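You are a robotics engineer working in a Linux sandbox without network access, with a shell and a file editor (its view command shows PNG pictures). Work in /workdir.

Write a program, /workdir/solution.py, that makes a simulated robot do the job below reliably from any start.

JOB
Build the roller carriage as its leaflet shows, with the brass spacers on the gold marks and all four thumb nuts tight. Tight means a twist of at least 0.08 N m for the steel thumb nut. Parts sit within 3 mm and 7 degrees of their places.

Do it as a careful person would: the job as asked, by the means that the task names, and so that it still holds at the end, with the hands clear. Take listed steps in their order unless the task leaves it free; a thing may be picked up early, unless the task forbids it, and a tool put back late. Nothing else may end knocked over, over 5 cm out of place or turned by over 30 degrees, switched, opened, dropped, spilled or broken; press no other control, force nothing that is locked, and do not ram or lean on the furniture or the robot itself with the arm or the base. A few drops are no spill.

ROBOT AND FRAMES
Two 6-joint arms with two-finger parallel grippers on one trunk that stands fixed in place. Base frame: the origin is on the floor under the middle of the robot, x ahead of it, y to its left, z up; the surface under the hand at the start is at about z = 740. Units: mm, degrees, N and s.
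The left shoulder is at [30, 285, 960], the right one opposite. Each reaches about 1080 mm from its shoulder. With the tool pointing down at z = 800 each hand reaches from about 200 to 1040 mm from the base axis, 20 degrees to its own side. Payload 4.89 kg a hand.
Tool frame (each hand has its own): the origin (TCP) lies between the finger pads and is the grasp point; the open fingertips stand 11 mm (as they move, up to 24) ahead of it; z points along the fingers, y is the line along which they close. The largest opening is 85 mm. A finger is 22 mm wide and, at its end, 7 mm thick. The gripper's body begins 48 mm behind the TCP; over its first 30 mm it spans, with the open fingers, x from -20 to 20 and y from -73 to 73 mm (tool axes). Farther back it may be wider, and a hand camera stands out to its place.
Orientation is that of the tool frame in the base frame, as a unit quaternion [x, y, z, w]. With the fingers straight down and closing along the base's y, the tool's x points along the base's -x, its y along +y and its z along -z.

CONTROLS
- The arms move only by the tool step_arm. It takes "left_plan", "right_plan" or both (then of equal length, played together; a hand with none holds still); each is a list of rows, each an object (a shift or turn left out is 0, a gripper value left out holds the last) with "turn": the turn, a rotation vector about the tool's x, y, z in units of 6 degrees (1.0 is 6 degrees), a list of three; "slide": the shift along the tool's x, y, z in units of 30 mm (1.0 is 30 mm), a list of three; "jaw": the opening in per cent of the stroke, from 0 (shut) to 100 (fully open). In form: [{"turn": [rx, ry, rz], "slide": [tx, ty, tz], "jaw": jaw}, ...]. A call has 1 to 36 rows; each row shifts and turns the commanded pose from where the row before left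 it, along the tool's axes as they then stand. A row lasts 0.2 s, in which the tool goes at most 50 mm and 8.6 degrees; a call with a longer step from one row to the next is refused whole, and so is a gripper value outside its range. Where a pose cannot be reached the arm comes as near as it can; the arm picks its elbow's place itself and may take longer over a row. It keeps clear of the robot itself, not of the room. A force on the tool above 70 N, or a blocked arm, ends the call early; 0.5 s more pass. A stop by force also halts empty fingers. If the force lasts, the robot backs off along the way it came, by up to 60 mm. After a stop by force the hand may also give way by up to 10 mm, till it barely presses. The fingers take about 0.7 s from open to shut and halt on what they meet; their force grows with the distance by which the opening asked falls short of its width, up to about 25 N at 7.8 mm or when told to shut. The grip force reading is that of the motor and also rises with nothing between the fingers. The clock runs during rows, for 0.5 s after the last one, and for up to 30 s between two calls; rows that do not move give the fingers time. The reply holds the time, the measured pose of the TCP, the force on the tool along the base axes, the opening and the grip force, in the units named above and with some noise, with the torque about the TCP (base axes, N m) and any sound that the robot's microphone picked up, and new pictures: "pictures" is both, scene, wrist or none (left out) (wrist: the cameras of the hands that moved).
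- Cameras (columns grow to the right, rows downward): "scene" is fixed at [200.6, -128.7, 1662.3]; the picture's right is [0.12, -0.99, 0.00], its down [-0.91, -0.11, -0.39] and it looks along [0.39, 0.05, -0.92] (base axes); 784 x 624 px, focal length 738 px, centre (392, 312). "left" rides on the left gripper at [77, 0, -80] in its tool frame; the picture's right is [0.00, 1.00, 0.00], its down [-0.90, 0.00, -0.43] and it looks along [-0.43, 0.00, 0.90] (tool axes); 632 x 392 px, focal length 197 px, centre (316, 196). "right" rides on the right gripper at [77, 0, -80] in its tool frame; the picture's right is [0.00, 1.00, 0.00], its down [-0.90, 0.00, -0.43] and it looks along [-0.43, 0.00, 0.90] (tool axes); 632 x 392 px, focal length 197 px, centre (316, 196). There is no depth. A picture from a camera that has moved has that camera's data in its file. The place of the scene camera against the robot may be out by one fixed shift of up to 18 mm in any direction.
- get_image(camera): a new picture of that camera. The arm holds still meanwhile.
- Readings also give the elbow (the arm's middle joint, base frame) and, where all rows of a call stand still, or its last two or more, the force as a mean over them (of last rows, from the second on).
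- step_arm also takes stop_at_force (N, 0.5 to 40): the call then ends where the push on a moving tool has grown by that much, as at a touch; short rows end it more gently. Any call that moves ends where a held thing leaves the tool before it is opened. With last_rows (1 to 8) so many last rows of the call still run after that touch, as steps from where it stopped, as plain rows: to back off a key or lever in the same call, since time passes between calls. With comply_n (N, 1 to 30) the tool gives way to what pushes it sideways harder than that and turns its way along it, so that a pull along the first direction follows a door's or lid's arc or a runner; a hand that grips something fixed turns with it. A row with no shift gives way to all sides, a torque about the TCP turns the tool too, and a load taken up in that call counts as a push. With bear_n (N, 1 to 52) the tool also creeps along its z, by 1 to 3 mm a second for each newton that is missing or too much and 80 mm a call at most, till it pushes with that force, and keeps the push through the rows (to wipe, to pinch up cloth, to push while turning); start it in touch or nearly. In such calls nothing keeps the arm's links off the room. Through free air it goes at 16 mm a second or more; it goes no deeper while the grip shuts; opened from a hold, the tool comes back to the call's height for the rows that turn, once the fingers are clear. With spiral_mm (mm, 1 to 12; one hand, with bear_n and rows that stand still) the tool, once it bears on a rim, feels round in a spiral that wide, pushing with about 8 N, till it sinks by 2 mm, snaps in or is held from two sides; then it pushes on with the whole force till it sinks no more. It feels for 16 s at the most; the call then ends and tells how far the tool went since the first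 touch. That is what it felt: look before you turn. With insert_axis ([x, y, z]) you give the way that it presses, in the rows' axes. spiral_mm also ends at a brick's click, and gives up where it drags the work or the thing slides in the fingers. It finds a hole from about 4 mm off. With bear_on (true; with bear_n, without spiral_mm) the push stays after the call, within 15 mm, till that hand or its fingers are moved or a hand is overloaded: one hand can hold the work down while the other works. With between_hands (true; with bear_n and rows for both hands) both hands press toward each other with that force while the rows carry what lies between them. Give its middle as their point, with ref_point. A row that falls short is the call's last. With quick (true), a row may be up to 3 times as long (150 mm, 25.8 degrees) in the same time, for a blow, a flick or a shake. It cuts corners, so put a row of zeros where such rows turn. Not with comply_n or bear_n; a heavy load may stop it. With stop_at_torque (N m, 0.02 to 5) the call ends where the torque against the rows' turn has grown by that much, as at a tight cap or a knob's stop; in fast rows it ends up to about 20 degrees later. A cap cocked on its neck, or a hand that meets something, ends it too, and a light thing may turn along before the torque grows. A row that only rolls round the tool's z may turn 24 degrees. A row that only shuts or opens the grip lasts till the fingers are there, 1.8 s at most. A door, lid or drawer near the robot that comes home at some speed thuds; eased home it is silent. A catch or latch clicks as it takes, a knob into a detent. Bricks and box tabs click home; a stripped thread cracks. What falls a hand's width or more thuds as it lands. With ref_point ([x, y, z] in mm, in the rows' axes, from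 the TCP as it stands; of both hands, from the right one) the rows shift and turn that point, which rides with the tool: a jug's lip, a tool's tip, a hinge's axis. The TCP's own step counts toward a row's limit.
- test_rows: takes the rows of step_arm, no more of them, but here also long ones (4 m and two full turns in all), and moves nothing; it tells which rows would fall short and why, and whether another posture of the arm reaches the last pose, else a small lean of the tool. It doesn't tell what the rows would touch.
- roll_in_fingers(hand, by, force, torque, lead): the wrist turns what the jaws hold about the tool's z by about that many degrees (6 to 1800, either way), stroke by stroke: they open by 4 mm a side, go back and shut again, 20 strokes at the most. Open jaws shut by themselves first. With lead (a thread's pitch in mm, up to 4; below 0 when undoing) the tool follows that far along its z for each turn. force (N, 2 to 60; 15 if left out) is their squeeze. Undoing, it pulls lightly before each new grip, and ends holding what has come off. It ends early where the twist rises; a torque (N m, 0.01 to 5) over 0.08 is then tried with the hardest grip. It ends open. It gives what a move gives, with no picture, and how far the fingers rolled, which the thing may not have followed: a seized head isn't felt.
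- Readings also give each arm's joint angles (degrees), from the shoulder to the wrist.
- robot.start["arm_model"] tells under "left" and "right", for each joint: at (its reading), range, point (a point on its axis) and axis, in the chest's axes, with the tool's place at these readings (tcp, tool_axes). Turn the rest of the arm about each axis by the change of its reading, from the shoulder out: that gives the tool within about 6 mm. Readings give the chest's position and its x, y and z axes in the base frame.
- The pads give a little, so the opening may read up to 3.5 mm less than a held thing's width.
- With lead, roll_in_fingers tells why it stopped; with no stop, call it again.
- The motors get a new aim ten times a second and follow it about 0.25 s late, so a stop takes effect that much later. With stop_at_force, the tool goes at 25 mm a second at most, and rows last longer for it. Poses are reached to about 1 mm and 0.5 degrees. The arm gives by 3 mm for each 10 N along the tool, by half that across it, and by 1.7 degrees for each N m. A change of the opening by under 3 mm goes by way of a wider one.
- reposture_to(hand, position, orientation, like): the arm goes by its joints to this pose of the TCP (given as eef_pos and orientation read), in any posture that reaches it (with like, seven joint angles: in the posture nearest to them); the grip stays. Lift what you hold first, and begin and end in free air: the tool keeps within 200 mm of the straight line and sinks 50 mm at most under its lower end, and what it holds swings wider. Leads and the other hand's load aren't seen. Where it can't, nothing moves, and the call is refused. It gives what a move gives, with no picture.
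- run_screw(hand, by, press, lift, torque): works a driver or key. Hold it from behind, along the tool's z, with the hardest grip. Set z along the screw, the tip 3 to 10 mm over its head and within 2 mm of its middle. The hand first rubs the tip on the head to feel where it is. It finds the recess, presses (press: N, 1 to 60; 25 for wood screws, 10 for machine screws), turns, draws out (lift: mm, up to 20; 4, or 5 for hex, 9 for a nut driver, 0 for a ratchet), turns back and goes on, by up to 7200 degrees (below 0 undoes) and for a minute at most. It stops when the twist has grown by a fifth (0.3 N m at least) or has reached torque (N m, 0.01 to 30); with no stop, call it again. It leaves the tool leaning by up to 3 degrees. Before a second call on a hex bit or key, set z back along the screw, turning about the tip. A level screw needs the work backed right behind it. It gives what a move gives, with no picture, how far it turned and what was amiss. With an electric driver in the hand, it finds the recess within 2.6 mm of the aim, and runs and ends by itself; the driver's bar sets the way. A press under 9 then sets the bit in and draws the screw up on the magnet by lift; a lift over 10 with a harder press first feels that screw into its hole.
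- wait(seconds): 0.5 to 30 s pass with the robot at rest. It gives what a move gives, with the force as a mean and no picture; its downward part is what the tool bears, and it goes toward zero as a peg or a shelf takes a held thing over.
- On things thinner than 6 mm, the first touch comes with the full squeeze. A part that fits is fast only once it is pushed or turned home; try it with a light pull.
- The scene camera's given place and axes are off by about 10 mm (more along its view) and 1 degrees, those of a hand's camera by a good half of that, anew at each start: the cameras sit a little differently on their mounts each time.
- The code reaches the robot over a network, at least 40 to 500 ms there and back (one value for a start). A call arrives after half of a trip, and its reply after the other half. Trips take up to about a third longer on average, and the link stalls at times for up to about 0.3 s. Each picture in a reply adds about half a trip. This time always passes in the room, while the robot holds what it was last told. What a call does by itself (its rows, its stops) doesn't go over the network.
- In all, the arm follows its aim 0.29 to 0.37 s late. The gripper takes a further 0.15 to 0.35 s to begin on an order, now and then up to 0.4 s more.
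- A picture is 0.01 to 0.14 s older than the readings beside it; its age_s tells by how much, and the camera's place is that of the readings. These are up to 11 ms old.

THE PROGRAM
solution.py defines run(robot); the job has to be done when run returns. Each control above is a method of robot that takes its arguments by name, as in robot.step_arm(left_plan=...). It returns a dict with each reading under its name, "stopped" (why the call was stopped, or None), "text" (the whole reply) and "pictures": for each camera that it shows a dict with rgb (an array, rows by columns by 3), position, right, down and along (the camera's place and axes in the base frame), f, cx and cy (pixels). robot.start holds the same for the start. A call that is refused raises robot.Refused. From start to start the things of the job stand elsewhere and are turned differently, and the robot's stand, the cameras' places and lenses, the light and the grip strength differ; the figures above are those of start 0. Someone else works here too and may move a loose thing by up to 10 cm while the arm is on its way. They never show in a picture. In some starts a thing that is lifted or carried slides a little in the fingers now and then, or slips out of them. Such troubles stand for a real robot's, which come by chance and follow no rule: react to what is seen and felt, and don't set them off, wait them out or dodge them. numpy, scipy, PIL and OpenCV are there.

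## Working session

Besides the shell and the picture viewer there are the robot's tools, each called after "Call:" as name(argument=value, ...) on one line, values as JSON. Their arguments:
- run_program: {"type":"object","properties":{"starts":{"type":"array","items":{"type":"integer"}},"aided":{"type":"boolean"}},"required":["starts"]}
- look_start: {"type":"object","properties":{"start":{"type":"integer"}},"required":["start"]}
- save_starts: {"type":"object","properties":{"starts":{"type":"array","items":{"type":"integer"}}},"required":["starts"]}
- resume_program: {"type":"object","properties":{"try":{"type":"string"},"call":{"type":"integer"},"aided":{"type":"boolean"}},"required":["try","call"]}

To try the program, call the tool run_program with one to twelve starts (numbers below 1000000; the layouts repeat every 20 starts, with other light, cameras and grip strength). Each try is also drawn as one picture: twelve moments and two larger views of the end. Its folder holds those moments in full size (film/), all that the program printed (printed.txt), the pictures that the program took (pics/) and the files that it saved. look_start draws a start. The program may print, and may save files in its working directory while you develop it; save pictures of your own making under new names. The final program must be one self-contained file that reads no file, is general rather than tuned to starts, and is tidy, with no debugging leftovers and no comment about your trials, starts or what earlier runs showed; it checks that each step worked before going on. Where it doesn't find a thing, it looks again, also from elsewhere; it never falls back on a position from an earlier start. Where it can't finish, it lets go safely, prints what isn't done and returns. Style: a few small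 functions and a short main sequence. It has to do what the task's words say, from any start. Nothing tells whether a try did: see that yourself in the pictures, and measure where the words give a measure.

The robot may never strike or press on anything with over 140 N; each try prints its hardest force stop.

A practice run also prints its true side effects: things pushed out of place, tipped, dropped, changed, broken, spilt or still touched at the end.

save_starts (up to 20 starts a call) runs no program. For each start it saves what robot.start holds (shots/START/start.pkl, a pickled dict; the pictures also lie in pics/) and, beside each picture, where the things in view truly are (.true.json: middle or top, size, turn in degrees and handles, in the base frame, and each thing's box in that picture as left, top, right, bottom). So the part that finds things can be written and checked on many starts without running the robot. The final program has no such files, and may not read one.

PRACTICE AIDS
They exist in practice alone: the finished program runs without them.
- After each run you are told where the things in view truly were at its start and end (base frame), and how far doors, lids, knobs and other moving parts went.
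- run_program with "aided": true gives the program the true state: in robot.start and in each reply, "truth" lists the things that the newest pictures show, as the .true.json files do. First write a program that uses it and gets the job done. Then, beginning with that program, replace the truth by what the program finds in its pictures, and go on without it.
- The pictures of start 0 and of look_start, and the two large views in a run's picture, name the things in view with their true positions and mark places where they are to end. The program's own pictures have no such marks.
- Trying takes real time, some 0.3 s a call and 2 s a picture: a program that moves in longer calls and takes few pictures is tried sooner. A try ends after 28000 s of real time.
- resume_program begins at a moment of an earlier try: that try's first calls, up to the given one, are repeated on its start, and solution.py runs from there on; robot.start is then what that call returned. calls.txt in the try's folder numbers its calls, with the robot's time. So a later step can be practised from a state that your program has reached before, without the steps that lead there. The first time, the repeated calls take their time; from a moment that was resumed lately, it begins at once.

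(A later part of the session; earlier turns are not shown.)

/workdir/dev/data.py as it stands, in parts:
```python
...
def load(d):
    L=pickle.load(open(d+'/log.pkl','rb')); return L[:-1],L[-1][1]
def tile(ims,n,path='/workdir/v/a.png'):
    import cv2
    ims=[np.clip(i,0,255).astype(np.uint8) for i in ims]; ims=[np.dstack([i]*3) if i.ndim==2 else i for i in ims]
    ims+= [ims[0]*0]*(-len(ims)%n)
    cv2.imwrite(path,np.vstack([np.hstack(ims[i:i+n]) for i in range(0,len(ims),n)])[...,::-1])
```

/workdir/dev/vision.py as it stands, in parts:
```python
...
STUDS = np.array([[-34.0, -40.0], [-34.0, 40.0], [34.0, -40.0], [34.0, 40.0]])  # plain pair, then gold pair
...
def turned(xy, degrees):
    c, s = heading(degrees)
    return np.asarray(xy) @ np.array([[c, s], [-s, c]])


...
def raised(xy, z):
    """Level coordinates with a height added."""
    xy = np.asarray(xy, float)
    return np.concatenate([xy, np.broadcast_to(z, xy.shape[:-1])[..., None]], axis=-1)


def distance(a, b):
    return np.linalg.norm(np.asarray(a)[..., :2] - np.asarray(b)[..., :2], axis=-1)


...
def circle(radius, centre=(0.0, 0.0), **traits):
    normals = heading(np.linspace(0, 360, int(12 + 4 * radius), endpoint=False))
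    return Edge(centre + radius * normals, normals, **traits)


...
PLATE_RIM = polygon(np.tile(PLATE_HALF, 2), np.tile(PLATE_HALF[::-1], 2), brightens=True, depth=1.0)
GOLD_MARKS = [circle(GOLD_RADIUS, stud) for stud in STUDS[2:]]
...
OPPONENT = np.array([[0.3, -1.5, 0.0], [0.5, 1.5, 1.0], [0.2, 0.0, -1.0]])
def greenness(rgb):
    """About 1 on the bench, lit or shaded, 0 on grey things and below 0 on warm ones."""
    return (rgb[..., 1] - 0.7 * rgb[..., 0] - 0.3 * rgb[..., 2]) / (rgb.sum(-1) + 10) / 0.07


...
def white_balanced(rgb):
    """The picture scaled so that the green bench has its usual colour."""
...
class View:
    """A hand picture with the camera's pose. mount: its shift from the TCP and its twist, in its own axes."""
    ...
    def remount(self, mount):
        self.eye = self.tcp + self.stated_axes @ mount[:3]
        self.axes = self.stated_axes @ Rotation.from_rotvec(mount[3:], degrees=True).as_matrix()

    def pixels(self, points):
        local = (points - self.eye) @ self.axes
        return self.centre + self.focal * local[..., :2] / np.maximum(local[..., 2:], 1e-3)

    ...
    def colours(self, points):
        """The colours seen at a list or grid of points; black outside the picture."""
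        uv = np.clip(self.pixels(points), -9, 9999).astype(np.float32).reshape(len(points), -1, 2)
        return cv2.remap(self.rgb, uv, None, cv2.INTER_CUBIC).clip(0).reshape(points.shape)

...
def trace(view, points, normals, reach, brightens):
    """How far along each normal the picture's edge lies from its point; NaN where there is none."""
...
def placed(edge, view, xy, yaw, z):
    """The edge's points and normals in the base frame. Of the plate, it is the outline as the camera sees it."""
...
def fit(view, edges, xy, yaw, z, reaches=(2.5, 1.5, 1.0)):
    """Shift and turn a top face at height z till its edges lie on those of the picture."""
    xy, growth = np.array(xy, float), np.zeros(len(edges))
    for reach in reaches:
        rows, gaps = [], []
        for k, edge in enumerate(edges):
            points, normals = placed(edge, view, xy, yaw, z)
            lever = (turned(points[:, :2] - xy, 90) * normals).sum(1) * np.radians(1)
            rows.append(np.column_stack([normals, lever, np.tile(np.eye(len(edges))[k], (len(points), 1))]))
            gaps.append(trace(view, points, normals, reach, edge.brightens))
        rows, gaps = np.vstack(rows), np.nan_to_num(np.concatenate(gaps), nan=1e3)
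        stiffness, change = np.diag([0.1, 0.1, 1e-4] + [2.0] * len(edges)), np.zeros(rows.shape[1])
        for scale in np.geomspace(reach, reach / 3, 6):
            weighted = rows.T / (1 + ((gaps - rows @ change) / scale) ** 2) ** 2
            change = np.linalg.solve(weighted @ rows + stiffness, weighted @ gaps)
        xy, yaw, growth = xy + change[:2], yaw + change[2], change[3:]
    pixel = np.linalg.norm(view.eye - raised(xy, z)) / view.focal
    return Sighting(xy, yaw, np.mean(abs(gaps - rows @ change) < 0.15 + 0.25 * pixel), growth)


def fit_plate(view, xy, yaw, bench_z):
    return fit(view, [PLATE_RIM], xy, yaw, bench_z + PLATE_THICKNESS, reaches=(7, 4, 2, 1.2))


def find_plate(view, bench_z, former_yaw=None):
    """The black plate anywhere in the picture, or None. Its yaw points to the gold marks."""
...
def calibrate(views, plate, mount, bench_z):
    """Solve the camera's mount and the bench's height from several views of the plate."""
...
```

```bash
cd /workdir && cat dev/t2.py dev/data.py dev/base.py && cat solution.py
```

```text
from vision import *; from data import *
import time
np.set_printoptions(suppress=True,precision=2,linewidth=160)
CAL={}; RES=[]
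for d in RUNS:
    L,T=load(d); r=L[0][1]; p=r['pictures']['right']; A=np.array([p['right'],p['down'],p['along']]).T
    m0=np.r_[(p['position']-r['right_eef_pos'])@A,0,0,0]
    V=lambda r,m=m0:View(r['pictures']['right'],r['right_eef_pos'],m)
    P=[t for t in T if 'plate' in t['name']][0]; t=time.time()
    found=[find_plate(V(r),740) for tag,r in L[:3]]
    pl=found[2]; t1=time.time()
    vs=[V(r) for tag,r in L if tag=='cal']
    s,e,marks,fun=calibrate(vs,pl,m0,740)
    print(d[-7:],[None if f is None else (round(float(distance(f.xy,P['centre']))),round(wrapped(f.yaw-P['yaw'])),round(float(f.support),2)) for f in found],s[:6]-m0,s[6:]-[740,*P['centre'][:2],s[9]-wrapped(s[9]-P['yaw'])],round(e,3),f'{t1-t:.1f} {time.time()-t1:.1f}')
    F=[fit_plate(v,s[7:9],s[9],s[6]) for v in vs]
    print('      dev',np.array([distance(f.xy,s[7:9]) for f in F]),'gr',np.array([f.growth[0] for f in F]),'sup',min(f.support for f in F).round(2))
    CAL[d]=s; i=0
    for v,edge,fo,px in marks:
        n=fo.sum(); pts,nr=placed(edge,v,s[7:9],s[9],s[6]+10)
        tn=((v.eye[:2]-pts[:,:2])*nr).sum(1)/(v.eye[2]-750)
        RES.append(np.c_[tn[fo],fun[i:i+n],np.full(n,edge is PLATE_RIM)]); i+=n
R=np.vstack(RES)
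for a in np.arange(-1,.7,.1):
    k=(R[:,0]>a)&(R[:,0]<a+.1)&(R[:,2]==1)
    if k.sum()>5: print(round(a+.05,2),k.sum(),np.percentile(R[k,1],[25,50,75]))
print(np.percentile(R[R[:,2]==0,1],[25,50,75]))
pickle.dump(CAL,open('v/cal.pkl','wb'))
import pickle,glob,numpy as np,re
RUNS=sorted(glob.glob('/workdir/runs/00[89]_start*'),key=lambda s:int(s.split('start')[1]))
def load(d):
    L=pickle.load(open(d+'/log.pkl','rb')); return L[:-1],L[-1][1]
def tile(ims,n,path='/workdir/v/a.png'):
    import cv2
    ims=[np.clip(i,0,255).astype(np.uint8) for i in ims]; ims=[np.dstack([i]*3) if i.ndim==2 else i for i in ims]
    ims+= [ims[0]*0]*(-len(ims)%n)
    cv2.imwrite(path,np.vstack([np.hstack(ims[i:i+n]) for i in range(0,len(ims),n)])[...,::-1])
import numpy as np, pickle, time, os
from scipy.spatial.transform import Rotation as Rot
def down(yaw):
    return Rot.from_euler('z',yaw,degrees=True)*Rot.from_quat([0,1,0,0])
class Rig:
    def __init__(s,robot):
        s.r=robot; s.last=robot.start; s.log=[]
    def pose(s,h):
        return np.array(s.last[h+'_eef_pos'],float),Rot.from_quat(s.last[h+'_orientation'])
    def rows(s,h,p1,R1,step=45,ang=8,jaw=None,start=None):
        p,R=start or s.pose(h); p1=np.array(p1,float)
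        rv=(R.inv()*R1).as_rotvec(degrees=True)
        n=int(max(1,np.ceil(np.linalg.norm(p1-p)/step),np.ceil(np.linalg.norm(rv)/ang)))
        out=[]
        for k in range(n):
            row={'slide':(R.inv().apply((p1-p)/n)/30).tolist(),'turn':(rv/n/6).tolist()}
            if jaw is not None: row['jaw']=jaw
            out.append(row); R=R*Rot.from_rotvec(rv/n,degrees=True)
        return out
    def step(s,h,rows,**k):
        t=time.time()
        s.last=s.r.step_arm(**{h+'_plan':rows},**k)
        return s.last
    def move(s,h,p,R,step=45,ang=8,jaw=None,say=True,**k):
        s.step(h,s.rows(h,p,R,step,ang,jaw),**k)
        if say: s.say(h,f'move {np.round(p,1)}',R)
        return s.last
    def say(s,h,tag,R=None):
        L=s.last; q,Q=s.pose(h)
        print(f"{L['time_s']:.1f} {h[0]} {tag} -> {q} rot {np.round((Q*(R or down(0)).inv()).as_rotvec(degrees=True),2)} F {L[h+'_wrist_force']} M {L[h+'_moment']} w {L[h+'_gripper_width']} g {L[h+'_finger_force']} stop {L['stopped']}")
    def snap(s,cam,tag):
        r=s.r.get_image(camera=cam); s.log.append((tag,cam,r,dict(s.last,pictures=None))); return r
    def save(s):
        pickle.dump(s.log,open('log.pkl','wb'))
class Arm:
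    def __init__(s,g,h): s.g=g; s.h=h; s.sync()
    def sync(s): s.p,s.R=s.g.pose(s.h)
    def go(s,p,yaw=None,step=45,jaw=None,still=0,tag='',**k):
        R=s.R if yaw is None else down(yaw); p=np.array(p,float); t=time.time()
        r=s.g.step(s.h,s.g.rows(s.h,p,R,step=step,jaw=jaw,start=(s.p,s.R))+[{}]*still,**k)
        if r['stopped']:
            q,_=s.g.pose(s.h); d=(p-s.p)/np.linalg.norm(p-s.p); p=s.p+d*((q-s.p)@d)
        s.p,s.R=p,R
        if tag or r['stopped']: s.say(tag+f' {np.round(p,1)} rt{time.time()-t:.1f}')
        return r
    def say(s,tag):
        s.g.say(s.h,tag,s.R)
        ex=[l for l in s.g.last['text'].split('\n') if not l.startswith(('left','right','time_s','chest','stopped in'))]
        if ex: print('   >>',ex)
    def jaw(s,j):
        s.g.step(s.h,[{'jaw':j}]); s.say(f'jaw {j}')
def truth(g,near,r=30):
    print('   T',[(t['name'][:9],t['centre'],t.get('yaw'),t.get('tilt')) for t in g.last.get('truth',[]) if np.hypot(*(np.array(t['centre'][:2])-near[:2]))<r or 'plate' in t['name']])
import numpy as np, pickle, time, os
from scipy.spatial.transform import Rotation as Rot
def down(yaw):
    return Rot.from_euler('z',yaw,degrees=True)*Rot.from_quat([0,1,0,0])
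class Rig:
    def __init__(s,robot):
        s.r=robot; s.last=robot.start; s.log=[]
    def pose(s,h):
        return np.array(s.last[h+'_eef_pos'],float),Rot.from_quat(s.last[h+'_orientation'])
    def rows(s,h,p1,R1,step=45,ang=8,jaw=None,start=None):
        p,R=start or s.pose(h); p1=np.array(p1,float)
        rv=(R.inv()*R1).as_rotvec(degrees=True)
        n=int(max(1,np.ceil(np.linalg.norm(p1-p)/step),np.ceil(np.linalg.norm(rv)/ang)))
        out=[]
        for k in range(n):
            row={'slide':(R.inv().apply((p1-p)/n)/30).tolist(),'turn':(rv/n/6).tolist()}
            if jaw is not None: row['jaw']=jaw
            out.append(row); R=R*Rot.from_rotvec(rv/n,degrees=True)
        return out
    def step(s,h,rows,**k):
        t=time.time()
        s.last=s.r.step_arm(**{h+'_plan':rows},**k)
        return s.last
    def move(s,h,p,R,step=45,ang=8,jaw=None,say=True,**k):
        s.step(h,s.rows(h,p,R,step,ang,jaw),**k)
        if say: s.say(h,f'move {np.round(p,1)}',R)
        return s.last
    def say(s,h,tag,R=None):
        L=s.last; q,Q=s.pose(h)
        print(f"{L['time_s']:.1f} {h[0]} {tag} -> {q} rot {np.round((Q*(R or down(0)).inv()).as_rotvec(degrees=True),2)} F {L[h+'_wrist_force']} M {L[h+'_moment']} w {L[h+'_gripper_width']} g {L[h+'_finger_force']} stop {L['stopped']}")
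    def snap(s,cam,tag):
        r=s.r.get_image(camera=cam); s.log.append((tag,cam,r,dict(s.last,pictures=None))); return r
    def save(s):
        pickle.dump(s.log,open('log.pkl','wb'))
class Arm:
    def __init__(s,g,h): s.g=g; s.h=h; s.sync()
    def sync(s): s.p,s.R=s.g.pose(s.h)
    def go(s,p,yaw=None,step=45,jaw=None,still=0,tag='',**k):
        R=s.R if yaw is None else down(yaw); p=np.array(p,float); t=time.time()
        r=s.g.step(s.h,s.g.rows(s.h,p,R,step=step,jaw=jaw,start=(s.p,s.R))+[{}]*still,**k)
        if r['stopped']:
            q,_=s.g.pose(s.h); d=(p-s.p)/np.linalg.norm(p-s.p); p=s.p+d*((q-s.p)@d)
        s.p,s.R=p,R
        if tag or r['stopped']: s.say(tag+f' {np.round(p,1)} rt{time.time()-t:.1f}')
        return r
    def say(s,tag):
        s.g.say(s.h,tag,s.R)
        ex=[l for l in s.g.last['text'].split('\n') if not l.startswith(('left','right','time_s','chest','stopped in'))]
        if ex: print('   >>',ex)
    def jaw(s,j):
        s.g.step(s.h,[{'jaw':j}]); s.say(f'jaw {j}')
def truth(g,near,r=30):
    print('   T',[(t['name'][:9],t['centre'],t.get('yaw'),t.get('tilt')) for t in g.last.get('truth',[]) if np.hypot(*(np.array(t['centre'][:2])-near[:2]))<r or 'plate' in t['name']])
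def run(robot):
    g=Rig(robot); h='right'; a=Arm(g,h); l=Arm(g,'left'); t0=time.time()
    T={}
    def note(tr):
        for t in tr: T[(t['name'],tuple(t['centre']))]=t
    note(robot.start['truth'])
    l.go([*l.p[:2],1100]); a.go([*a.p[:2],1100]); l.go([340,420,1100],tag='park'); print(g.last['left_joint angles'],g.last['left_elbow'])
    def look(tag,p,yaw=0,lean=0,side=0,jaw=None):
        R=down(yaw)*Rot.from_euler('yx',[-lean,side],degrees=True); p=np.array(p,float)
        r=g.step(h,g.rows(h,p,R,start=(a.p,a.R),jaw=jaw)+[{}],pictures='wrist'); a.p,a.R=p,R
        if r['stopped'] or np.linalg.norm(g.pose(h)[0]-p)>4: a.say(f'{tag} {p}'); a.sync()
        g.log.append((tag,r)); note(r['truth'])
    try:
        look('over',[430,0,1100],jaw=0); look('over',[600,0,1100],lean=20)
        P=[t for t in T.values() if 'plate' in t['name']][0]; c=np.r_[P['centre'][:2],750]
        a.go([*c[:2],1100],0)
        for yaw,lean,side,t in [(0,0,0,(55,0,190)),(-50,0,0,(57,60,110)),(-100,0,0,(57,0,85)),(-30,0,15,(57,0,110)),(20,18,0,(57,0,120)),(70,0,-15,(57,0,110)),(140,0,0,(57,0,85)),(80,0,0,(57,-60,110))]:
            R=down(yaw)*Rot.from_euler('yx',[-lean,side],degrees=True)
            look('cal',c-R.apply(t),yaw,lean,side)
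        parts=[t for t in T.values() if any(k in t['name'] for k in ('spacer','guide','thumb','bridge'))]
        X=np.array([t['centre'][:2] for t in parts]); done=[]
        for x in X[np.argsort(np.arctan2(*(X-X.mean(0)).T))]:
            x=x*.75+X.mean(0)*.25
            if all(np.hypot(*(x-d))>120 for d in done) and np.hypot(*(x-[60,-420]))<880: look('survey',[*x,900],20); done.append(x)
        for t in sorted(parts,key=lambda t:np.arctan2(*(t['centre'][:2]-X.mean(0)))):
            x=np.array(t['centre'][:2])
            if np.hypot(*(x-[60,-420]))>900: continue
            yaw=20 if 'bar' not in t['name'] else (t['yaw']+90-20+90)%180-90+20
            w=min(t['size'][:2])
            if np.hypot(*(x-c[:2]))>135 and 'guide' not in t['name']:
                a.go([*x,834],yaw,jaw=(w+16)/.85); look('close',[*x,790],yaw); a.go([*x,834])
            else: look('above',[*x,834],yaw,jaw=(w+16)/.85)
    finally:
        g.log.append(('truth',list(T.values()))); g.save(); print('rt',time.time()-t0)
```

```bash
cd /workdir && cat > dev/t3.py <<'E'
from vision import *; from data import *
ims=[]
for d in RUNS:
    L,T=load(d); r=L[2][1]; p=r['pictures']['right']
    ims.append(white_balanced(p['rgb']))
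tile(ims,3)
E
python3 dev/t3.py; nproc; free -g
```

```text
2
               total        used        free      shared  buff/cache   available
Mem:               3           0           3           0           0           3
Swap:              0           0           0
```

View /workdir/v/a.png

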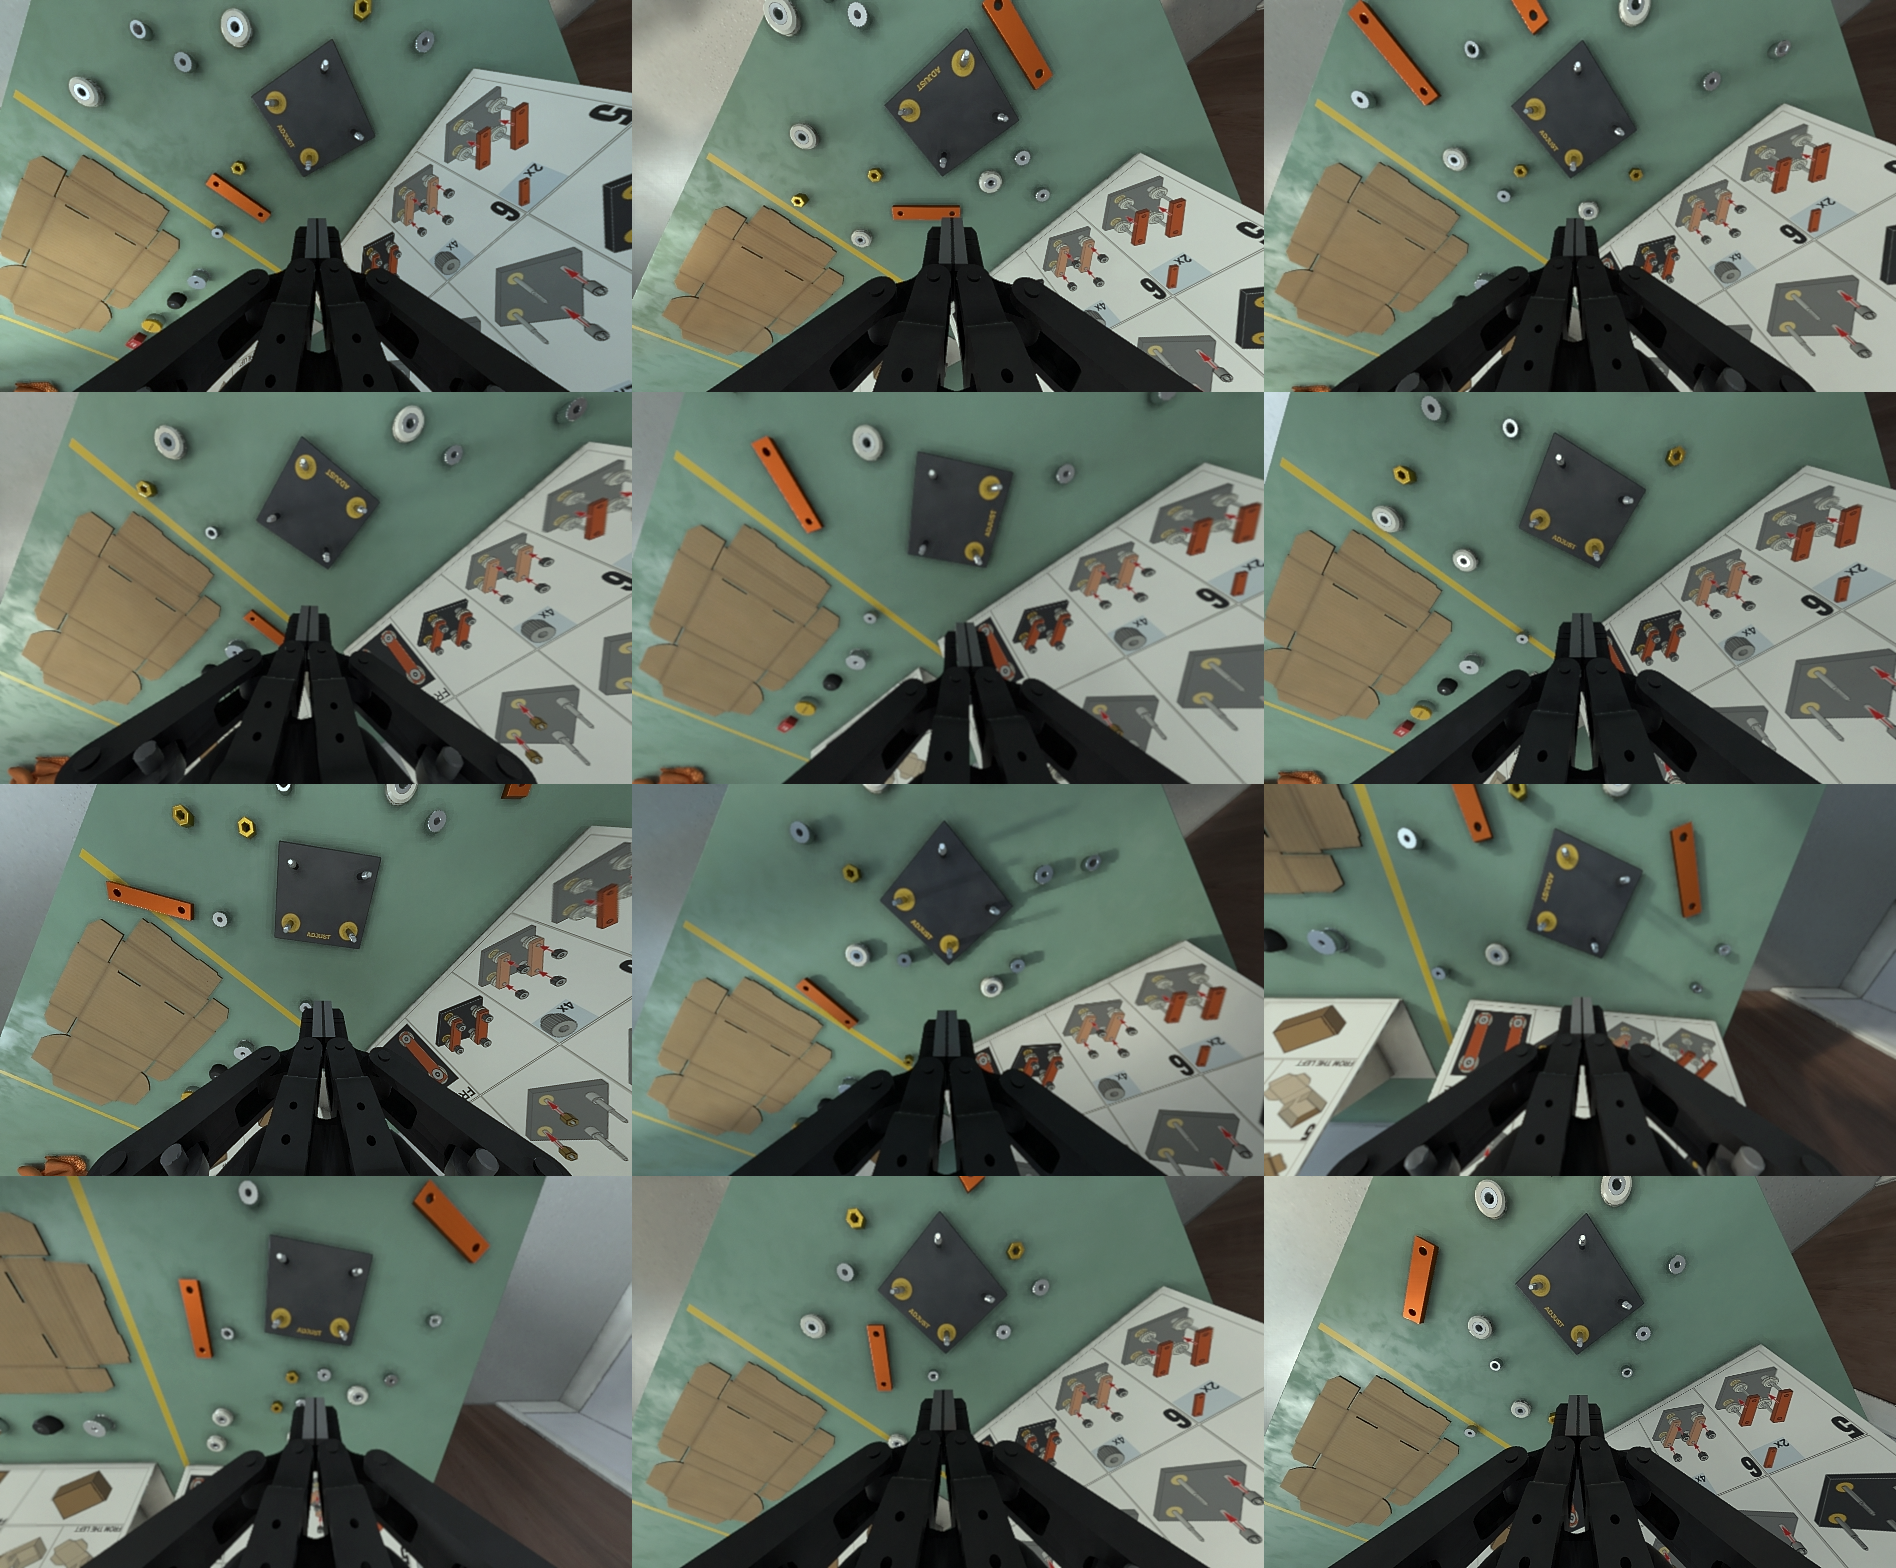

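```bash
cd /workdir && cat > dev/t3.py <<'E'
from vision import *; from data import *
import vision
np.set_printoptions(suppress=True,precision=2,linewidth=160)
of=vision.fit_plate
def fp(*a):
    s=of(*a); print('     ',a[1],a[2],'->',s.xy,round(s.yaw,1),round(s.support,2),s.growth); return s
vision.fit_plate=fp
for d in RUNS:
    L,T=load(d); r=L[0][1]; p=r['pictures']['right']; A=np.array([p['right'],p['down'],p['along']]).T
    m0=np.r_[(p['position']-r['right_eef_pos'])@A,0,0,0]
    P=[t for t in T if 'plate' in t['name']][0]; print(d[-7:],P['centre'],P['yaw'])
    for tag,r in L[:3:2]:
        f=find_plate(View(r['pictures']['right'],r['right_eef_pos'],m0),740)
        if f is None: print('NONE')
E
python3 dev/t3.py
```

```text
_start1 [610.0, 7.0, 770.0] -60.0
      [607.7   6.2] 30 -> [607.35   1.69] 30.3 0.51 [-0.14]
      [607.7   6.2] 120 -> [608.26   7.27] 120.3 0.63 [-0.53]
      [609.1   7.1] 30 -> [611.78   0.46] 30.7 0.02 [-0.06]
      [609.1   7.1] 120 -> [608.34   7.19] 120.2 0.75 [-0.43]
_start2 [630.0, 73.0, 770.0] -142.0
      [620.8  81.9] 35 -> [626.27  78.66] 37.4 0.65 [0.76]
      [620.8  81.9] 125 -> [620.01  83.79] 128.1 0.08 [-0.03]
      [619.8  76.3] 40 -> [620.88  76.71] 37.8 0.08 [0.03]
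      [619.8  76.3] 130 -> [625.72  73.29] 127.5 0.62 [-0.51]
NONE
_start3 [564.0, 65.0, 770.0] -53.0
      [561.2  57. ] 35 -> [563.38  50.82] 37.6 0.08 [0.09]
      [561.2  57. ] 125 -> [560.63  56.77] 127.4 0.28 [-0.71]
NONE
      [564.   60.2] 35 -> [567.54  56.38] 37.1 0.22 [-0.04]
      [564.   60.2] 125 -> [561.91  60.93] 126.8 0.11 [-0.1]
NONE
_start4 [690.0, -38.0, 770.0] 146.0
      [672.2 -37.5] 60 -> [673.72 -39.1 ] 55.0 0.29 [-0.07]
      [672.2 -37.5] 150 -> [679.12 -38.04] 145.3 0.26 [-0.08]
NONE
      [688.3 -40. ] 55 -> [682.89 -34.57] 55.8 0.02 [0.07]
      [688.3 -40. ] 145 -> [686.59 -40.03] 145.0 0.52 [-0.35]
_start5 [755.0, -6.0, 770.0] 80.0
      [728.5  36. ] 25 -> [730.48  43.74] 23.6 0.15 [0.09]
      [728.5  36. ] 115 -> [732.47  32.63] 113.2 0.11 [-0.08]
NONE
      [755.1   5.6] 80 -> [758.29   4.48] 79.8 0.76 [0.14]
      [755.1   5.6] 170 -> [752.83   6.81] 169.7 0.08 [-0.21]
_start6 [632.0, -19.0, 770.0] -27.0
      [629.1 -19.3] 60 -> [630.38 -24.96] 62.3 0.49 [-0.03]
      [629.1 -19.3] 150 -> [629.06 -19.41] 152.2 0.65 [0.18]
      [627.  -17.7] 65 -> [622.59 -25.66] 62.3 0.45 [-0.01]
      [627.  -17.7] 155 -> [627.26 -17.49] 152.5 0.91 [0.82]
_start9 [670.0, -39.0, 770.0] -8.0
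      [664.3 -30.4] 80 -> [668.62 -34.21] 81.3 0.46 [-0.35]
      [664.3 -30.4] 170 -> [665.06 -29.74] 171.3 0.29 [-0.32]
NONE
      [669.2 -34.7] 80 -> [663.37 -34.12] 82.1 0.52 [0.33]
      [669.2 -34.7] 170 -> [669.27 -32.99] 173.0 0.06 [0.03]
NONE
start11 [662.0, 15.0, 770.0] -46.0
      [664.5  16. ] 45 -> [665.29   9.81] 45.0 0.35 [0.12]
      [664.5  16. ] 135 -> [664.91  15.41] 135.1 0.53 [0.12]
      [660.6  11.8] 45 -> [655.64   8.37] 45.3 0.19 [0.25]
      [660.6  11.8] 135 -> [661.29  13.43] 134.9 0.36 [0.9]
NONE
start12 [575.0, -82.0, 770.0] -111.0
      [566.7 -82.8] 65 -> [568.87 -80.15] 68.4 0.39 [-0.27]
      [566.7 -82.8] 155 -> [569.96 -74.03] 158.1 0.21 [0.42]
NONE
      [570.8 -79. ] 70 -> [572.02 -79.55] 68.3 0.33 [-0.81]
      [570.8 -79. ] 160 -> [576.09 -74.97] 158.4 0.36 [0.22]
NONE
start13 [323.0, 33.0, 770.0] -10.0
      [321.7  26.8] 80 -> [323.08  25.95] 80.5 0.29 [-0.53]
      [321.7  26.8] 170 -> [323.64  30.68] 170.8 0.69 [0.18]
      [322.  33.] 80 -> [315.91  34.93] 80.1 0.01 [-0.]
      [322.  33.] 170 -> [322.44  31.59] 170.7 0.76 [-0.14]
start16 [527.0, 74.0, 770.0] -45.0
      [517.7  68.1] 45 -> [513.66  68.56] 46.1 0.06 [0.08]
      [517.7  68.1] 135 -> [519.19  66.63] 135.1 0.78 [-0.24]
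      [517.   65.8] 45 -> [514.32  62.55] 45.0 0.38 [-0.11]
      [517.   65.8] 135 -> [519.38  68.43] 135.0 0.96 [0.16]
start18 [643.0, 32.0, 770.0] -51.0
      [640.8  26.4] 35 -> [642.51  23.72] 39.0 0.51 [0.14]
      [640.8  26.4] 125 -> [642.55  29.37] 128.9 0.68 [-0.25]
NONE
      [639.8  30.1] 40 -> [635.73  25.73] 38.7 0.59 [-0.42]
      [639.8  30.1] 130 -> [641.26  30.32] 129.0 0.91 [-0.35]
```

```bash
cd /workdir && python3 - <<'E'
import re
s=open('dev/vision.py').read()
s=s.replace("""            gaps.append(trace(view, points, normals, reach, edge.brightens))
        rows,""","""            points += raised(normals * growth[k], 0.0)
            gaps.append(growth[k] + trace(view, points, normals, reach, edge.brightens))
        rows,""")
open('dev/vision.py','w').write(s)
E
python3 dev/t3.py | grep -B2 NONE; python3 dev/t2.py
```

```text
      [672.2 -37.5] 60 -> [674.17 -39.19] 55.1 0.31 [0.14]
      [672.2 -37.5] 150 -> [679.25 -37.2 ] 145.1 0.33 [0.62]
NONE
--
      [728.5  36. ] 25 -> [726.94  40.68] 25.4 0.11 [0.31]
      [728.5  36. ] 115 -> [733.48  32.55] 113.1 0.14 [-0.21]
NONE
--
      [664.3 -30.4] 80 -> [668.49 -34.46] 81.2 0.53 [-0.64]
      [664.3 -30.4] 170 -> [664.45 -30.08] 171.1 0.48 [-0.91]
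NONE
--
      [640.8  26.4] 35 -> [642.78  23.73] 38.9 0.49 [0.31]
      [640.8  26.4] 125 -> [642.5   29.36] 128.9 0.68 [-0.26]
NONE
_start1 [(2, 0, 0.66), (1, 0, 0.82), (2, 0, 0.77)] [-0.66  2.77 -1.42  0.08 -0.03  0.28] [ 0.17 -0.02 -0.32 -0.04] 0.248 0.7 0.7
      dev [0.27 0.24 0.43 0.31 0.3  0.27 0.11 0.05] gr [ 0.01 -0.19 -0.38 -0.   -0.22 -0.21 -0.17  0.04] sup 0.7
_start2 [(7, -1, 0.69), (12, -1, 0.89), (10, -1, 0.89)] [-2.34  5.38 11.63 -0.   -0.19 -0.35] [-0.09  0.08 -0.02 -0.3 ] 0.221 0.6 0.8
      dev [0.11 0.22 0.05 2.4  0.11 0.17 0.59 0.18] gr [-0.14 -0.   -0.08  1.01 -0.12 -0.09 -0.06  0.06] sup 0.64
_start3 [(9, 1, 0.72), (8, 0, 0.66), (5, 0, 0.83)] [ 1.8   0.87 -6.76 -0.44  0.69  0.31] [-0.09  0.18  0.36  0.1 ] 0.233 0.6 0.8
      dev [0.39 0.17 0.45 2.89 0.42 0.74 0.85 0.26] gr [-0.09 -0.15 -0.36  1.23 -0.2  -0.36 -0.17 -0.  ] sup 0.64
_start4 [None, (2, -1, 0.71), (2, -1, 0.93)] [ 4.64  3.88 -9.34 -0.13 -0.1  -1.08] [-0.51 -0.04  0.69 -0.09] 0.201 0.6 0.7
      dev [0.08 0.16 0.06 3.88 0.1  0.42 0.19 0.14] gr [-0.04 -0.11 -0.12 -0.18 -0.12  0.   -0.09  0.01] sup 0.51
_start5 [None, (11, -1, 0.69), (11, 0, 0.74)] [-9.52 -6.16 -2.22 -0.62 -0.1  -0.01] [-0.07 -0.21  0.22 -0.39] 0.237 0.6 0.8
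      dev [0.3  0.32 0.22 0.76 3.47 0.29 0.12 4.58] gr [ 0.1  -0.4  -0.13 -0.13 -0.78 -0.06 -0.08 -0.5 ] sup 0.53
_start6 [(3, -1, 0.64), (6, -1, 0.95), (5, -1, 0.94)] [-2.    1.71  5.53 -0.31  0.15 -0.02] [-0.28  0.49  0.08 -0.46] 0.195 0.5 0.5
      dev [0.1  0.14 0.23 0.13 0.34 0.04 0.1  2.67] gr [-0.02 -0.09 -0.19 -0.05 -0.09 -0.07 -0.14  1.85] sup 0.62
_start9 [None, (9, 0, 0.79), (6, 0, 0.93)] [-1.97  2.75 -8.35 -0.19 -0.66 -0.3 ] [-0.04  0.12  0.34  0.17] 0.23 0.5 0.8
      dev [0.12 0.03 0.22 0.09 0.14 0.13 0.26 0.16] gr [ 0.04 -0.06  0.02 -0.02 -0.13  0.02 -0.14  0.02] sup 0.86
start11 [(3, 1, 0.53), (2, 1, 0.74), (2, 1, 0.8)] [ 1.42 -1.9   5.4  -0.16 -0.17  0.37] [-0.11  0.6  -0.54  0.31] 0.215 0.6 0.7
      dev [0.4  0.39 2.69 2.13 2.74 0.22 2.78 2.52] gr [ 0.01 -0.22  1.32  1.2   1.51 -0.05  1.78  1.68] sup 0.5
start12 [(6, -1, 0.46), (5, -1, 0.47), (4, -1, 0.75)] [-2.19  5.22 -4.95 -0.11  0.25 -0.4 ] [-0.11  0.36  0.05 -0.33] 0.224 0.6 0.8
      dev [0.7  0.14 0.19 0.42 0.21 0.17 2.31 0.49] gr [ 0.03 -0.24 -0.21 -0.14 -0.11  0.04  1.16 -0.11] sup 0.51
start13 [(2, 1, 0.68), None, (2, 1, 0.75)] [-0.12  1.74 -0.14  0.28  0.21  0.44] [-0.28 -0.37  0.08  0.41] 0.239 0.5 0.5
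      dev [0.23 0.2  0.21 3.53 0.26 0.14 0.9  0.06] gr [ 0.05 -0.2  -0.16  0.06 -0.27  0.02 -0.27 -0.16] sup 0.67
start16 [(11, 0, 0.74), None, (9, 0, 0.96)] [ 1.81  6.13  3.96 -0.05  0.76  0.33] [-0.11 -0.07  0.29  0.09] 0.204 0.4 0.5
      dev [0.14 0.1  0.3  0.33 0.18 0.21 0.12 0.26] gr [-0.02 -0.1  -0.17 -0.1  -0.23 -0.02 -0.06 -0.01] sup 0.71
start18 [None, (2, 0, 0.92), (2, 0, 0.92)] [ 1.81  3.04 -0.35  0.21  0.07 -0.22] [ 0.01 -0.07 -0.03  0.24] 0.206 0.4 0.5
      dev [0.1  0.06 0.23 0.12 0.16 0.06 0.15 0.05] gr [-0.03 -0.06 -0.11 -0.08 -0.04 -0.02 -0.05  0.  ] sup 0.71
-0.75 161 [-0.43 -0.24 -0.03]
-0.65 883 [-0.32 -0.09  0.08]
-0.55 1727 [-0.38 -0.12  0.06]
-0.45 1829 [-0.46 -0.21 -0.05]
-0.35 1906 [-0.26 -0.09  0.05]
-0.25 2366 [-0.24 -0.1   0.05]
-0.15 1867 [-0.15 -0.01  0.14]
-0.05 1612 [-0.12  0.05  0.21]
0.05 477 [-0.18 -0.05  0.05]
0.15 34 [-0.    0.02  0.09]
[-0.4  -0.17  0.04]
```

```bash
cd /workdir && cat > dev/t3.py <<'E'
from vision import *; from data import *
CAL=pickle.load(open('v/cal.pkl','rb')); ims=[]
for d,ks in ((RUNS[7],(2,3,6,7)),(RUNS[4],(4,7))):
    L,T=load(d); s=CAL[d]
    vs=[View(r['pictures']['right'],r['right_eef_pos'],s[:6]) for tag,r in L if tag=='cal']
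    for k in ks:
        v=vs[k]; f=fit_plate(v,s[7:9],s[9],s[6]); im=cv2.resize(v.rgb,None,fx=2,fy=2,interpolation=cv2.INTER_CUBIC)*1.5
        for xy,yaw,c in ((s[7:9],s[9],(255,0,0)),(f.xy,f.yaw,(0,0,255))):
            for p in v.pixels(placed(PLATE_RIM,v,xy,yaw,s[6]+10)[0]): cv2.circle(im,tuple(np.round(p*2+.5).astype(int).tolist()),0,c,-1)
        ims.append(im[:520,300:960])
tile(ims,3)
E
python3 dev/t3.py
```

```text
(no output)
```

View /workdir/v/a.png

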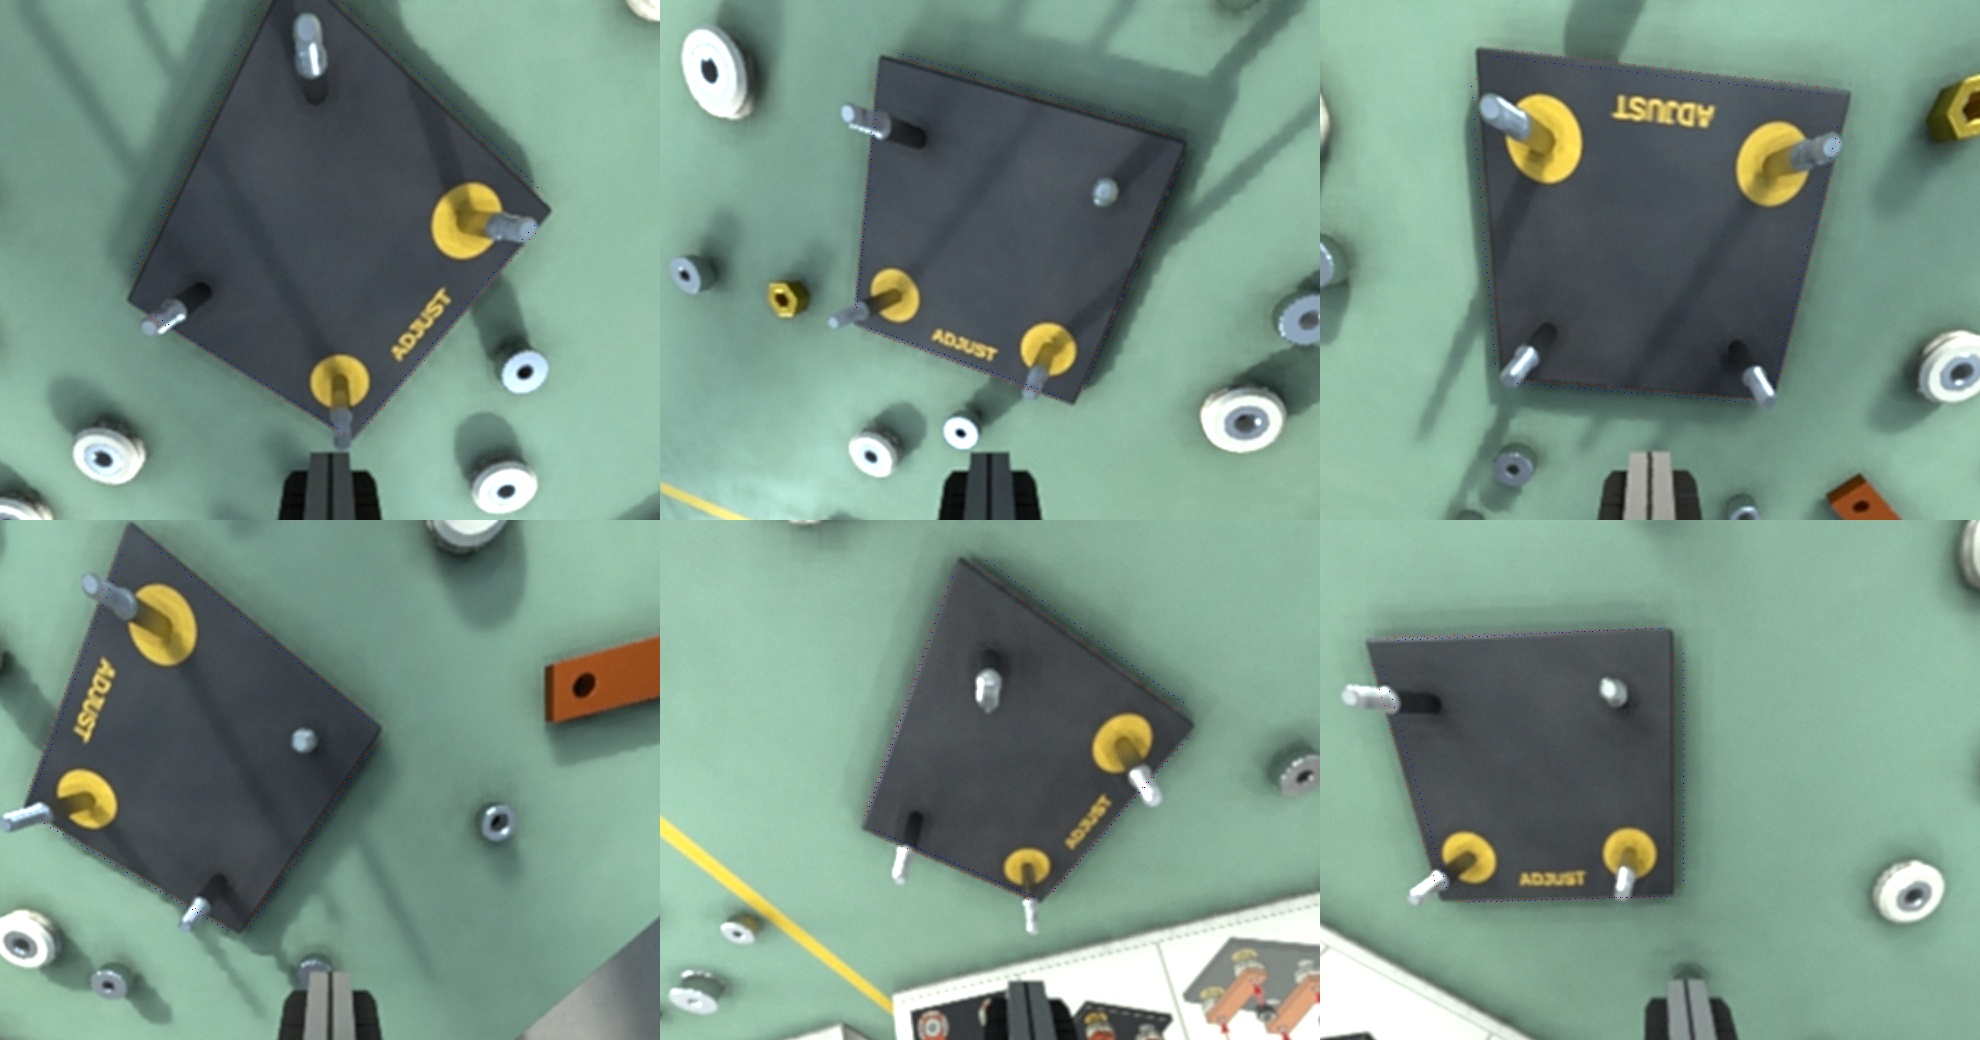

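```bash
cd /workdir && cat > dev/t3.py <<'E'
from vision import *; from data import *
import vision,sys
np.set_printoptions(suppress=True,precision=2,linewidth=160)
D=[]
for d in RUNS:
    L,T=load(d); r=L[0][1]; p=r['pictures']['right']; A=np.array([p['right'],p['down'],p['along']]).T
    m0=np.r_[(p['position']-r['right_eef_pos'])@A,0,0,0]
    D.append((d,m0,[(tag,View(r['pictures']['right'],r['right_eef_pos'],m0)) for tag,r in L if tag=='cal'],[t for t in T if 'plate' in t['name']][0]))
def mk(mode):
  def trace(view, points, normals, reach, brightens):
    cell = 0.1 if reach < 3 else 0.3
    steps = np.arange(-reach - 8 * cell, reach + 8.5 * cell, cell)
    rgb = view.colours(points[:, None] + raised(normals, 0.0)[:, None] * steps[:, None])
    sl=lambda a: ndimage.gaussian_filter1d(a, 3, axis=1, order=1)[:, 8:-8] / cell
    if brightens:
        g=sl(greenness(rgb))*40; l=sl(rgb@OPPONENT[:,0]); ll=sl(np.log(rgb@OPPONENT[:,0]+5))*70; e=sl(rgb@[-.7,1,-.3])*2
        strength={'g':g,'e':e,'gl':g+ll,'min':np.sqrt(g.clip(0)*l.clip(0)),'st':g if reach>=3 else l,'st2':g if reach>=3 else ll}[mode]
    else: strength=np.linalg.norm(sl(rgb) @ OPPONENT, axis=2)
    peak = strength.argmax(axis=1)
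    clear = (peak > 0) & (peak < strength.shape[1] - 1) & (strength.max(axis=1) > 4) & (rgb.sum(2).min(1) > 0)
    return np.where(clear, steps[8:-8][peak], np.nan)
  return trace
TIPS=[circle(2.9,s,depth=-50) for s in STUDS]
for mode in ('g','e','gl','min','st','st2'):
    vision.trace=mk(mode); dev=[];gr=[];sup=[];bz=[];tip=[];gd=[]
    for d,m0,vs,P in D:
        vs=[v for t,v in vs]; vs[0].remount(m0); pl=find_plate(vs[0],740)
        if pl is None: print('none',d); continue
        s,e,_,_=calibrate(vs,pl,m0,740); bz.append(s[6]-740)
        for v in vs[1:]:
            f=fit_plate(v,s[7:9]+np.random.randn(2),s[9],s[6]); dev.append(distance(f.xy,s[7:9])); gr.append(f.growth[0]); sup.append(f.support)
            t=fit(v,TIPS,s[7:9],s[9],s[6]+10,(1.2,1)); tip.append(distance(t.xy,f.xy))
            t=fit(v,GOLD_MARKS,s[7:9],s[9],s[6]+10,(1.2,1)); gd.append(distance(t.xy+turned([34,0],t.yaw),f.xy+turned([34,0],f.yaw)))
    pc=lambda a:np.percentile(a,[50,90,100])
    print(mode,'dev',pc(dev),'tip',pc(tip),'gold',pc(gd),'gr',np.percentile(gr,[0,50,100]),'sup',np.percentile(sup,[0,10,50]),'bz',np.percentile(bz,[0,50,100]))
E
python3 dev/t3.py
```

```text
none /workdir/runs/009_start4
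none /workdir/runs/008_start12
g dev [0.34 0.81 1.46] tip [0.37 0.87 1.08] gold [0.5  0.99 1.5 ] gr [-0.82 -0.32  0.19] sup [0.44 0.51 0.6 ] bz [-0.84 -0.36  0.42]
e dev [0.17 0.35 0.52] tip [0.27 0.62 0.77] gold [0.31 0.48 0.73] gr [-0.3  -0.1   0.09] sup [0.49 0.67 0.76] bz [-0.48 -0.08  0.23]
gl dev [0.23 0.48 0.73] tip [0.27 0.59 1.06] gold [0.46 0.66 1.  ] gr [-0.75 -0.12  0.04] sup [0.64 0.72 0.84] bz [-0.71 -0.26  0.12]
min dev [0.25 0.48 0.59] tip [0.27 0.63 1.  ] gold [0.47 0.7  0.9 ] gr [-0.66 -0.16  0.03] sup [0.56 0.68 0.79] bz [-0.69 -0.3   0.04]
st dev [0.21 0.45 0.88] tip [0.34 0.74 1.4 ] gold [0.38 0.65 1.08] gr [-0.54 -0.11  0.14] sup [0.62 0.7  0.8 ] bz [-0.5  -0.1   0.16]
st2 dev [0.24 0.49 0.86] tip [0.33 0.74 1.4 ] gold [0.45 0.68 1.1 ] gr [-0.7  -0.12  0.08] sup [0.58 0.71 0.82] bz [-0.62 -0.21  0.1 ]
```

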